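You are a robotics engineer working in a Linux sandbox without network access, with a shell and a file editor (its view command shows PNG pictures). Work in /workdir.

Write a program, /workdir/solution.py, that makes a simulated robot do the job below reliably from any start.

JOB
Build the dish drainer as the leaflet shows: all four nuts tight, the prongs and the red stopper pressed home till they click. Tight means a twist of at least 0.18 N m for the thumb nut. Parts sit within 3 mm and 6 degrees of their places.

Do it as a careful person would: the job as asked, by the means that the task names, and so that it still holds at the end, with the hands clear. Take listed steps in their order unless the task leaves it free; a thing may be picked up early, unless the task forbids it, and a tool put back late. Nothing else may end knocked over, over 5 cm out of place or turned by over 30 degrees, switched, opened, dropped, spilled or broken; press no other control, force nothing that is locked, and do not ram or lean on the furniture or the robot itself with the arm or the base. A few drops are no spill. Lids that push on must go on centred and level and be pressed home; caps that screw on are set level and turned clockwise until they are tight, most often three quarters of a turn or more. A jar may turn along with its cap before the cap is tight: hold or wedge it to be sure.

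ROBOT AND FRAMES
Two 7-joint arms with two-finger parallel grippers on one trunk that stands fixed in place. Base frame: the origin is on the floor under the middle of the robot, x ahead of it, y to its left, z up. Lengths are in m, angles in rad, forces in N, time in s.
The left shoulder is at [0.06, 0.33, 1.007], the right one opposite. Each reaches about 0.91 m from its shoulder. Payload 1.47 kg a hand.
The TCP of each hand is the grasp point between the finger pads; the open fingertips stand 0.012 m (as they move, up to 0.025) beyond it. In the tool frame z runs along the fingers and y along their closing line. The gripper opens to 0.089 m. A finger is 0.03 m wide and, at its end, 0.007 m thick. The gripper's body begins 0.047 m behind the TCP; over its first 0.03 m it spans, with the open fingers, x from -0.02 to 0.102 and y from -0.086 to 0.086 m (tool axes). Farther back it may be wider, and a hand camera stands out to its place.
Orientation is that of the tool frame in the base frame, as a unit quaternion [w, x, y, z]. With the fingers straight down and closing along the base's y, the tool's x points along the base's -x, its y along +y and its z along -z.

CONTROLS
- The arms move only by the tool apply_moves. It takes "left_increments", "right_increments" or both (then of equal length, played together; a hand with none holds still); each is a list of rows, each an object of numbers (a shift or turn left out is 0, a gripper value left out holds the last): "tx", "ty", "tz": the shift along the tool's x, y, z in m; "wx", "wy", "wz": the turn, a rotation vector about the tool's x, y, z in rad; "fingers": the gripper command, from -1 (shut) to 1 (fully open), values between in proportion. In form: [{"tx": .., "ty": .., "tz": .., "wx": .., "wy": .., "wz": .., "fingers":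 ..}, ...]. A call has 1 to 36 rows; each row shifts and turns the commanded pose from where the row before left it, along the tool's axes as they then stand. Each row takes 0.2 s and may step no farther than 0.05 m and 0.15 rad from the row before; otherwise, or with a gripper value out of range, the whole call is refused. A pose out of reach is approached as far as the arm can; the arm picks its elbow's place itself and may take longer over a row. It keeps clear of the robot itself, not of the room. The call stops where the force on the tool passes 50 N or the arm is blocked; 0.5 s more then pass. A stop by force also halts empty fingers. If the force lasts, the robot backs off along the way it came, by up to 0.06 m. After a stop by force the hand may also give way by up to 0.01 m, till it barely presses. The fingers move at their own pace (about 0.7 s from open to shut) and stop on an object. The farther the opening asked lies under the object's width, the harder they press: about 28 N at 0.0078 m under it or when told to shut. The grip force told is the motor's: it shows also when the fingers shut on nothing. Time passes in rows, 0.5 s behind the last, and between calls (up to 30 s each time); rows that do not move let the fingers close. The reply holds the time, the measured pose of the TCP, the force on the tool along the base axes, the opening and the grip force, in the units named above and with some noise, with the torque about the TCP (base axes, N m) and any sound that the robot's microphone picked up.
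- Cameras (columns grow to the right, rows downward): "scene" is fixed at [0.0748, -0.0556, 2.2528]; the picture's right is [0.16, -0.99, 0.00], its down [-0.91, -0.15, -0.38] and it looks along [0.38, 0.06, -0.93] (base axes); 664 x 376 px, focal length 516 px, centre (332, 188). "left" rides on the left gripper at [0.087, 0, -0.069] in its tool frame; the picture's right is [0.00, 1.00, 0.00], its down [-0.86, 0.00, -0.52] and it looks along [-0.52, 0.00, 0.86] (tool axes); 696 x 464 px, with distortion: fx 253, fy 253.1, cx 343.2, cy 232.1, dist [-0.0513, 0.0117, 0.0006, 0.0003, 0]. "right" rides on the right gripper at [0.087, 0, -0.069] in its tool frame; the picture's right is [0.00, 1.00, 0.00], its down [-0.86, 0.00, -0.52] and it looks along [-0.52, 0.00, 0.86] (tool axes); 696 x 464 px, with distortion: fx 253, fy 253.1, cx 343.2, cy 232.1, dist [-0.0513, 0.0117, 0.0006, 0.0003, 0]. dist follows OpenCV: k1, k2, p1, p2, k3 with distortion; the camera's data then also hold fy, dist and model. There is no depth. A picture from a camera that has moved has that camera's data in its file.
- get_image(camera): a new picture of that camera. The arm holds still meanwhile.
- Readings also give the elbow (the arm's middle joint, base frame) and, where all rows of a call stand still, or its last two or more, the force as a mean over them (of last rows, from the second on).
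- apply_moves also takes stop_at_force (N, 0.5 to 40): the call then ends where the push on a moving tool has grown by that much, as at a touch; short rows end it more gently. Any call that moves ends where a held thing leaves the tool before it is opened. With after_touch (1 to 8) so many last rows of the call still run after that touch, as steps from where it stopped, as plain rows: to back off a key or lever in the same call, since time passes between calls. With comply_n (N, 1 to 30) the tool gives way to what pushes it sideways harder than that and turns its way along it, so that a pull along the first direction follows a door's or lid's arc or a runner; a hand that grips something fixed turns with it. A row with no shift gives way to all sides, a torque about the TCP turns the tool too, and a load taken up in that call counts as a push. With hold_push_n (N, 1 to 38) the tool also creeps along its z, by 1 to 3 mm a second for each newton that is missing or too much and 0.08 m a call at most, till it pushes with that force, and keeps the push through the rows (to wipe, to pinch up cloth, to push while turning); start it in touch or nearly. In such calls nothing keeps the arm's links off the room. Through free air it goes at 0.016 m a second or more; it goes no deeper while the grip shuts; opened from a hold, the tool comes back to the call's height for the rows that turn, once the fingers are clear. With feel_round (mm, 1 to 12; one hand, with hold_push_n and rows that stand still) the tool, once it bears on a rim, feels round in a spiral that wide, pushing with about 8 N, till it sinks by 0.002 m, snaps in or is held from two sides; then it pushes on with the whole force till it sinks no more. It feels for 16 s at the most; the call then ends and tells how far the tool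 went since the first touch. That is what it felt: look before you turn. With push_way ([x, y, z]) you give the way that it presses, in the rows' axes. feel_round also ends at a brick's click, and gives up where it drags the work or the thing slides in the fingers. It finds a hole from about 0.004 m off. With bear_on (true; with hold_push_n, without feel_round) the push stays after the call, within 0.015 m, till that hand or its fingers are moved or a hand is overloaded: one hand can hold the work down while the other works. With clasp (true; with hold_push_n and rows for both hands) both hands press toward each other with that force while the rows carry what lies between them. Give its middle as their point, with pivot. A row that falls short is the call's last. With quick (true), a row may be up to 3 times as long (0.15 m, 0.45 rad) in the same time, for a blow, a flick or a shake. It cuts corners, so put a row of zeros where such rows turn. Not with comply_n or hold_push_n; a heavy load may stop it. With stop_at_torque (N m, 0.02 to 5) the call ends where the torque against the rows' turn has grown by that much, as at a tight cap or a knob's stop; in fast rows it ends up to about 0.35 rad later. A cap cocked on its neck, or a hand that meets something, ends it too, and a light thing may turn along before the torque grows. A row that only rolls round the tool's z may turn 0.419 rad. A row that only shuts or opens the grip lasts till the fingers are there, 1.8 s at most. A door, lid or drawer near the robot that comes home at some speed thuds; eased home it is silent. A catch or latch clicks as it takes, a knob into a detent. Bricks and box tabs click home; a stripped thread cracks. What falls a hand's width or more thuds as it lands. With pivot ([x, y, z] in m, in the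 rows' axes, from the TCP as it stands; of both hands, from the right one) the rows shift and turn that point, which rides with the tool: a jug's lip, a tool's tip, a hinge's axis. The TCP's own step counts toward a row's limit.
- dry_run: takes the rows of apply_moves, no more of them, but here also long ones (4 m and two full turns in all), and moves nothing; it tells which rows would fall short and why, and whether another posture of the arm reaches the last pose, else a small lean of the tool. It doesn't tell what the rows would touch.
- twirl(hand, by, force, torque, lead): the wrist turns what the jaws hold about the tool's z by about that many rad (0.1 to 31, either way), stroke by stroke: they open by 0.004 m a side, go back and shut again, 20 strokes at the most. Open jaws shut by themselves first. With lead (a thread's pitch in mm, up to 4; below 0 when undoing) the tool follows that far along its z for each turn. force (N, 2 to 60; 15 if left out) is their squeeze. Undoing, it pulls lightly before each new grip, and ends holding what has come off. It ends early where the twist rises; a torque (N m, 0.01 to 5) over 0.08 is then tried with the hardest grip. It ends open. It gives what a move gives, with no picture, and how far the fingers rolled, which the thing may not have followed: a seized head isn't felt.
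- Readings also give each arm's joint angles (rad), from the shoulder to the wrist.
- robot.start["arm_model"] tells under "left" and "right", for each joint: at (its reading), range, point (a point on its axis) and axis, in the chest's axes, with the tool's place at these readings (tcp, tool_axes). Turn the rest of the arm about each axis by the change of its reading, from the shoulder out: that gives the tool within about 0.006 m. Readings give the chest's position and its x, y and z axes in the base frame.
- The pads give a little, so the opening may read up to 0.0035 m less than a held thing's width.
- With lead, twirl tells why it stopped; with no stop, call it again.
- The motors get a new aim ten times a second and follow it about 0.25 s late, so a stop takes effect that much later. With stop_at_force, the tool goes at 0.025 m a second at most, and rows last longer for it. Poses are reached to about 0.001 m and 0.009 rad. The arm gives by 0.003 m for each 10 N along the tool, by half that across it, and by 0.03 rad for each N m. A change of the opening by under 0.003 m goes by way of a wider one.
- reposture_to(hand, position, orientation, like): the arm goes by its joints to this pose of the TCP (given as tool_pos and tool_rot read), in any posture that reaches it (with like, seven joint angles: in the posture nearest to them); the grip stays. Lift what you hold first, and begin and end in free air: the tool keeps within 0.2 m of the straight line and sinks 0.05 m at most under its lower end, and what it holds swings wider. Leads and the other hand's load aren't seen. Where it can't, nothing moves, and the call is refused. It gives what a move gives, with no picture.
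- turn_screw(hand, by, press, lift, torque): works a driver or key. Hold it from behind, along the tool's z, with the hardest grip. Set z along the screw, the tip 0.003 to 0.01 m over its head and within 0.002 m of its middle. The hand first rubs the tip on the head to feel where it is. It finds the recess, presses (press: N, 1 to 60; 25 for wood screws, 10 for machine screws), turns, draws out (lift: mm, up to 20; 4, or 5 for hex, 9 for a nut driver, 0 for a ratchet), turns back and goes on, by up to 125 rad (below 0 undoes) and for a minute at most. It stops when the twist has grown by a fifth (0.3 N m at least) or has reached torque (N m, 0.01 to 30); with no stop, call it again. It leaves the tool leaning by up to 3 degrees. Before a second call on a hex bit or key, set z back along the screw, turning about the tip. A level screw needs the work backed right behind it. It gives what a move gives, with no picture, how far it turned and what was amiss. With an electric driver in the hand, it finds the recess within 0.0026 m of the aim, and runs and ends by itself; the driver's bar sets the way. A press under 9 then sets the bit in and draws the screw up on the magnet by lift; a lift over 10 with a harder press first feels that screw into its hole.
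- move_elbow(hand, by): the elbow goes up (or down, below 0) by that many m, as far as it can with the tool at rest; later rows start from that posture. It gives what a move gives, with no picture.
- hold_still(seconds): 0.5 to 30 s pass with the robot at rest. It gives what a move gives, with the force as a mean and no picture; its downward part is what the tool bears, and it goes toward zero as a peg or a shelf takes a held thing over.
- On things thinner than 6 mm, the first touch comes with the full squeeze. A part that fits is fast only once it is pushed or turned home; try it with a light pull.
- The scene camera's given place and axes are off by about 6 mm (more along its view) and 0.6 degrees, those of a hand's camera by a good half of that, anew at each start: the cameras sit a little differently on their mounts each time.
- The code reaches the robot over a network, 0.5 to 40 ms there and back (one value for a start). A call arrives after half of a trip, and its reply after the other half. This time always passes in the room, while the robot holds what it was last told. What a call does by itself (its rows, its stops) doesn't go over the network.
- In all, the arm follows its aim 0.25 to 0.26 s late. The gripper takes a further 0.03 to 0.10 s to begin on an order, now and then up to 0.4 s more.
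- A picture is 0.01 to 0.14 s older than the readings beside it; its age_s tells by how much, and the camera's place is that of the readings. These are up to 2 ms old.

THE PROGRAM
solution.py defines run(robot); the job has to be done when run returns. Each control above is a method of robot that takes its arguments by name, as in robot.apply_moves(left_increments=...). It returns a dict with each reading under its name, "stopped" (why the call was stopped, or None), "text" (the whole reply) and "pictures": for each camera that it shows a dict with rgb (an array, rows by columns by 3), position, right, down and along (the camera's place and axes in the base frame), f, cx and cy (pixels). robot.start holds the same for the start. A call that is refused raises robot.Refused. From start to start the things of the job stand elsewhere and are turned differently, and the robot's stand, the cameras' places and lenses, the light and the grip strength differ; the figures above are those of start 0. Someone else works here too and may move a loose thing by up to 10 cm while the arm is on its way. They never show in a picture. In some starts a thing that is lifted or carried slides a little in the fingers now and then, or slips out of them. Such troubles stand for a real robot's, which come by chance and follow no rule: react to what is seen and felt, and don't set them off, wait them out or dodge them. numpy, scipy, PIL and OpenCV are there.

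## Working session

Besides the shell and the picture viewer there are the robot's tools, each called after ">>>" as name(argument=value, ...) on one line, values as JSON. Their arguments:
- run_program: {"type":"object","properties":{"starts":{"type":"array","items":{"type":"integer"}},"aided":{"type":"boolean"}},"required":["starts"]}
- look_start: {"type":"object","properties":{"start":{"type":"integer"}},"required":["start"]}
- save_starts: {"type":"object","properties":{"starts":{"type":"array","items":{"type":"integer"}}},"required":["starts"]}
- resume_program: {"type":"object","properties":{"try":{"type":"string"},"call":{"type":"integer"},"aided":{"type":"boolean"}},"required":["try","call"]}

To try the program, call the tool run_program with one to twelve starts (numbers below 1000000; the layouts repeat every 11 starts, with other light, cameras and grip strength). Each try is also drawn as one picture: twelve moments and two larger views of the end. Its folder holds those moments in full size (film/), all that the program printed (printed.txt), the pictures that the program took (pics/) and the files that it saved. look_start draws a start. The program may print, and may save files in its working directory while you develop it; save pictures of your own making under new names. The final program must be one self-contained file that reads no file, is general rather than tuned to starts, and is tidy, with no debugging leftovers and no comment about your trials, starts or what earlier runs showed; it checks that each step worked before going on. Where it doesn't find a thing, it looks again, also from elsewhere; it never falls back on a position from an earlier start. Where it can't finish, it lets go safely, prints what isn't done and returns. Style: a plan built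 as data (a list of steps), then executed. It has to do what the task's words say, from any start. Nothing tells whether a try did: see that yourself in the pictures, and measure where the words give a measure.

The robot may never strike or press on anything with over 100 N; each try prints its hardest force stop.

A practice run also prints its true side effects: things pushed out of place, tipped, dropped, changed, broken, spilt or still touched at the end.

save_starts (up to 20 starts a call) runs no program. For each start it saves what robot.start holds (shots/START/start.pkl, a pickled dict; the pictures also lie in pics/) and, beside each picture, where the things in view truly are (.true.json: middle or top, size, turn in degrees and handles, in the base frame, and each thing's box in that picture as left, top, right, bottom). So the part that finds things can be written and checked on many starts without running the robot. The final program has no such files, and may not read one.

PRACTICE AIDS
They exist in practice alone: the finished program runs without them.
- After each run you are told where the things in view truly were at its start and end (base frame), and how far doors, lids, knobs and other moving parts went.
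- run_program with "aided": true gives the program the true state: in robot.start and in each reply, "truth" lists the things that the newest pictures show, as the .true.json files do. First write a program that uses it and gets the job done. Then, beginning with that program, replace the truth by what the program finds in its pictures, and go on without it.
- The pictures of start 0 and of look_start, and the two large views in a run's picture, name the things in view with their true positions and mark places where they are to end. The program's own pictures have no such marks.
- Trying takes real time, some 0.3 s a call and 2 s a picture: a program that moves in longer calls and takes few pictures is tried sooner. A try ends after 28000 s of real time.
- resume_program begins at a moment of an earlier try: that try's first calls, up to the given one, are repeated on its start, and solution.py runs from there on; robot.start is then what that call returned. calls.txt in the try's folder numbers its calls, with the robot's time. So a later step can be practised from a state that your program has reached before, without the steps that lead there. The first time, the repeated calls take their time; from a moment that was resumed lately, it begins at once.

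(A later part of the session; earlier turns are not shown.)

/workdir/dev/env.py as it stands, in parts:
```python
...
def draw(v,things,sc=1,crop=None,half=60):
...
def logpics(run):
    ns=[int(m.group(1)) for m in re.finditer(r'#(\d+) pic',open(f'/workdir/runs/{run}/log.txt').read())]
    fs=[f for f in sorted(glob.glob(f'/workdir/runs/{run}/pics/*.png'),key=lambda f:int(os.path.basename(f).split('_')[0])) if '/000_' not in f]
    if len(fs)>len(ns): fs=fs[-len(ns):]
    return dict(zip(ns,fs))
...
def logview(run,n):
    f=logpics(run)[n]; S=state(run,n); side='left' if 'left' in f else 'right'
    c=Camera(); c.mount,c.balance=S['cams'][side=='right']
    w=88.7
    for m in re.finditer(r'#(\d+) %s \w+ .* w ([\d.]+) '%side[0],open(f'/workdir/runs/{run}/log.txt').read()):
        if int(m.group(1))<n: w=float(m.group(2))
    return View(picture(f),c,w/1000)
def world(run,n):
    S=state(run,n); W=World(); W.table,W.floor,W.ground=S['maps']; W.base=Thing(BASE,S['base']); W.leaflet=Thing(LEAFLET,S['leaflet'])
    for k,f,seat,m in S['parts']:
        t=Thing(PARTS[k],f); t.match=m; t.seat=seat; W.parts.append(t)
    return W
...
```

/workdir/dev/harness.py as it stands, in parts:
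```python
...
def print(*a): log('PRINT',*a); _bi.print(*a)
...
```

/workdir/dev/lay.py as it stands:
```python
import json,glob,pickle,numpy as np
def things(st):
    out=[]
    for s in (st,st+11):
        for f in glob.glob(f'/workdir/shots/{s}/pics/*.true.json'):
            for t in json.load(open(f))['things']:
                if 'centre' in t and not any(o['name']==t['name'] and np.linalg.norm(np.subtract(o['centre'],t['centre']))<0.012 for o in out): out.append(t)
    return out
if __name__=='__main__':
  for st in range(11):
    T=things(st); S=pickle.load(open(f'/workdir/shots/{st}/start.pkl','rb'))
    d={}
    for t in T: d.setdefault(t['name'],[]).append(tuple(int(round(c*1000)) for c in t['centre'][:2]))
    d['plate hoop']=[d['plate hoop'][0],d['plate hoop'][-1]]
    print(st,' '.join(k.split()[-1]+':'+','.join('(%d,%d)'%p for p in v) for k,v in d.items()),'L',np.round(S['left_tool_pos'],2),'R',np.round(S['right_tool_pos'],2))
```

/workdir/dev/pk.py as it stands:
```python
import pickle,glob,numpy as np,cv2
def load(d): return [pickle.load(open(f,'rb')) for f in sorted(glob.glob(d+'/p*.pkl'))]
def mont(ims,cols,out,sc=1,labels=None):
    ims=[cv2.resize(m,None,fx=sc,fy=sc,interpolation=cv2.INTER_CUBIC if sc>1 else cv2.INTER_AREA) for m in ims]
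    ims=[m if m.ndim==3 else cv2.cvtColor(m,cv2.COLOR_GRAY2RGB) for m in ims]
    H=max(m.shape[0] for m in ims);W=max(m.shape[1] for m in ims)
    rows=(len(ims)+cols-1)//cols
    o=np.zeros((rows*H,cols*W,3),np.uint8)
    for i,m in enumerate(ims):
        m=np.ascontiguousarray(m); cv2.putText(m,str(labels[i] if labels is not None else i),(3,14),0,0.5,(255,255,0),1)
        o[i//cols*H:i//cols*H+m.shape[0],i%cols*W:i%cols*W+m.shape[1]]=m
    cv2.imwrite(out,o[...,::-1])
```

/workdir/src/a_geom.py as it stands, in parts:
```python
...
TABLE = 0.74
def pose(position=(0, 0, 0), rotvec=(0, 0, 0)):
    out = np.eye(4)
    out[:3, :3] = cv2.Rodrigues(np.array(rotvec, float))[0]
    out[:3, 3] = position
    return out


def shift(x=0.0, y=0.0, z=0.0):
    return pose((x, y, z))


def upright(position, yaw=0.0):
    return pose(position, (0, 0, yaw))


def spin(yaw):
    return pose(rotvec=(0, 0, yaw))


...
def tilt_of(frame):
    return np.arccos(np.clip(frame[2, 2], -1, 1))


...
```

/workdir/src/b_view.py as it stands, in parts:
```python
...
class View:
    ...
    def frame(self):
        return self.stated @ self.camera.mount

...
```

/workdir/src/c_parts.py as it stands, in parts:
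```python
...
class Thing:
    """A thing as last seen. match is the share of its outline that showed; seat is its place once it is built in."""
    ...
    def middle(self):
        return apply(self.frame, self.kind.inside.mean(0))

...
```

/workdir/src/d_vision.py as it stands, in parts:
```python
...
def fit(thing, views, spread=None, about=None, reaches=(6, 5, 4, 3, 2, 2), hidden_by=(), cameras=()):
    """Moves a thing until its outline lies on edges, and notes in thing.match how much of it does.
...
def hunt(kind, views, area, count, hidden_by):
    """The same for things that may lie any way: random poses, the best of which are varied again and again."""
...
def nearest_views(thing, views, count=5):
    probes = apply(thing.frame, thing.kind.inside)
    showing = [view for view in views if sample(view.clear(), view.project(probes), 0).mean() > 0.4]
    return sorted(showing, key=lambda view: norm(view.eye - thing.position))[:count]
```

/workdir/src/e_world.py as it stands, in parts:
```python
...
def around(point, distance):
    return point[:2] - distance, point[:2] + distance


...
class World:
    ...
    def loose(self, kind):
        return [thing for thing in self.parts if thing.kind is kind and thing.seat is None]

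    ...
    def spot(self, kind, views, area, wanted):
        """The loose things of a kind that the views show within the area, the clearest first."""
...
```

```bash
cd /workdir && cat > dev/t14.py <<'EOF'
from env import *
run='014_start132'; W=world(run,56); vs=[logview(run,n) for n in (56,58,60,62)]; W.parts=[t for t in W.parts if t.kind is not RAIL]
area=around(np.array([.6,.25]),.25); sure=W.spot(RAIL,vs,area,1); print([t.position for t in sure])
H=hunt(RAIL,vs,area,30,W.parts+sure)
for t in H[:6]:
    a=(t.middle*1000,round(t.score,2)); fit(t,vs,FALLEN_SPREAD*.3,upright(t.middle)); print(a,t.middle*1000,np.degrees(tilt_of(t.frame)).round(),round(t.match,2))
ims=[draw(v,H[:1],1,[.6,.28,.76],160) for v in vs]
run='014_start138'; W=world(run,0); vs=[logview(run,n) for n in list(logpics(run))[:16]]; W.parts=[t for t in W.parts if t.kind is not STOPPER]
t=W.spot(STOPPER,vs,around(np.array([.76,-.47]),.1),1)[0]
ims+=[draw(v,[t],8,t.middle,20) for v in nearest_views(t,vs,3)]+[draw(logview(run,559),[t],4,t.middle,40)]
mont(ims,4,'tmp/a.png',1)
EOF
python dev/t14.py
```

```text
[array([0.59, 0.25, 0.74])]
```

View /workdir/tmp/a.png

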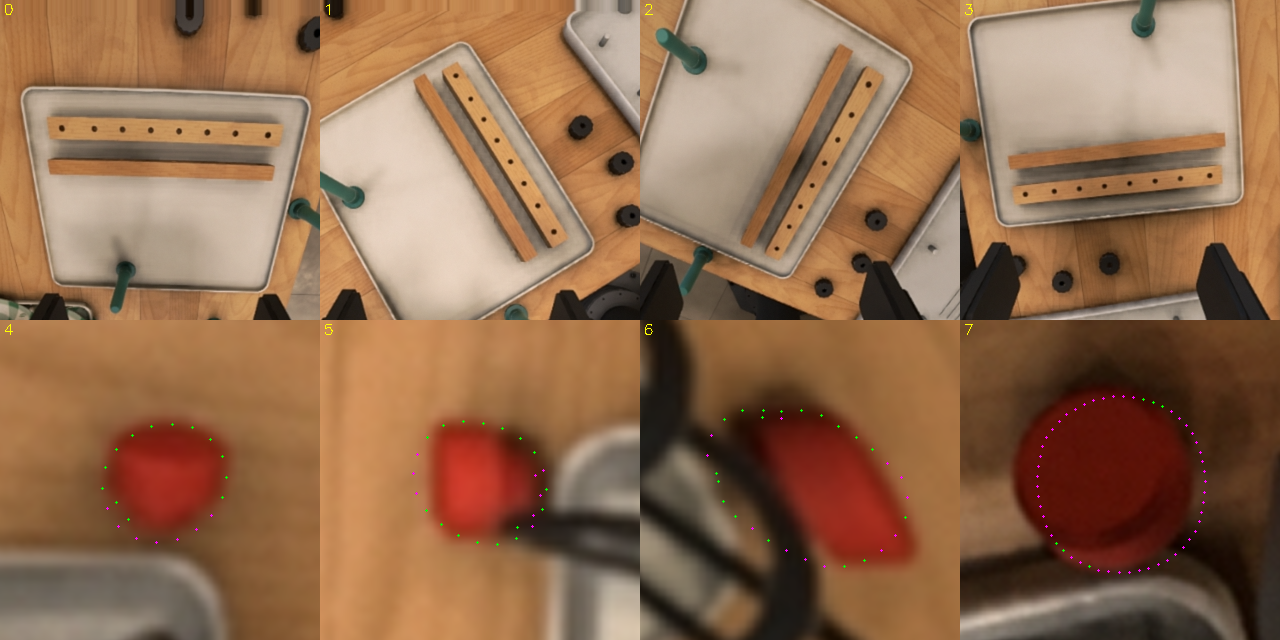

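```bash
cd /workdir && cat > dev/t14.py <<'EOF'
from env import *
run='014_start138'; W=world(run,0); vs=[logview(run,n) for n in list(logpics(run))[:16]]; t0=W.loose(STOPPER)[0]
vs=nearest_views(t0,vs,6); print([ (v.eye-t0.position).round(2) for v in vs]); ims=[]
for views in (vs,[logview(run,557),logview(run,559)],vs+[logview(run,557),logview(run,559)]):
  R=[]
  for tilt in STOPPER.falls:
    r=[]
    for yaw in np.arange(12)*np.pi/6:
        t=Thing(STOPPER,spin(yaw)@pose(rotvec=(tilt,0,0))); t.frame=shift(*(np.array([.7675,-.476])-t.middle[:2]),TABLE-np.vstack(t.pieces)[:,2].min())@t.frame
        fit(t,views,np.array([.004,.004,0,0,0,.3]),upright(t.middle)); r.append(t.match); R.append(t)
    print(round(tilt,2),np.array(r))
  t=max(R,key=lambda t:t.match); print(t.middle*1000,t.frame[:3,2])
ims+=[draw(v,[t],8,t.middle,20) for v in vs[:3]]+[draw(logview(run,559),[t],4,t.middle,40)]
mont(ims,4,'tmp/a.png',1)
EOF
python dev/t14.py
```

```text
[array([-0.08,  0.15,  0.44]), array([-0.24,  0.09,  0.44]), array([-0.17,  0.45,  0.32])]
0.0 [0.59 0.6  0.6  0.59 0.6  0.6  0.59 0.6  0.6  0.59 0.6  0.6 ]
0.95 [0.43 0.46 0.72 0.76 0.73 0.51 0.55 0.6  0.53 0.58 0.59 0.5 ]
1.57 [0.44 0.51 0.58 0.58 0.44 0.38 0.55 0.53 0.53 0.49 0.42 0.43]
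3.14 [0.66 0.61 0.64 0.66 0.61 0.64 0.66 0.61 0.64 0.66 0.61 0.64]
[ 766.07 -477.33  751.62] [0.81 0.09 0.58]
0.0 [0.68 0.69 0.65 0.68 0.69 0.65 0.68 0.69 0.65 0.68 0.69 0.65]
0.95 [0.7  0.77 0.8  0.84 0.81 0.69 0.54 0.41 0.43 0.47 0.55 0.59]
1.57 [0.4  0.45 0.49 0.48 0.47 0.43 0.24 0.38 0.61 0.56 0.56 0.3 ]
3.14 [0.5 0.5 0.5 0.5 0.5 0.5 0.5 0.5 0.5 0.5 0.5 0.5]
[ 767.23 -475.84  751.62] [0.8  0.16 0.58]
0.0 [0.48 0.48 0.49 0.48 0.48 0.49 0.48 0.48 0.49 0.48 0.48 0.49]
0.95 [0.53 0.62 0.6  0.69 0.65 0.57 0.47 0.42 0.36 0.41 0.42 0.39]
1.57 [0.36 0.41 0.45 0.45 0.43 0.4  0.33 0.37 0.38 0.43 0.4  0.37]
3.14 [0.42 0.41 0.43 0.42 0.41 0.43 0.42 0.41 0.43 0.42 0.41 0.43]
[ 767.09 -475.81  751.62] [0.81 0.03 0.58]
```

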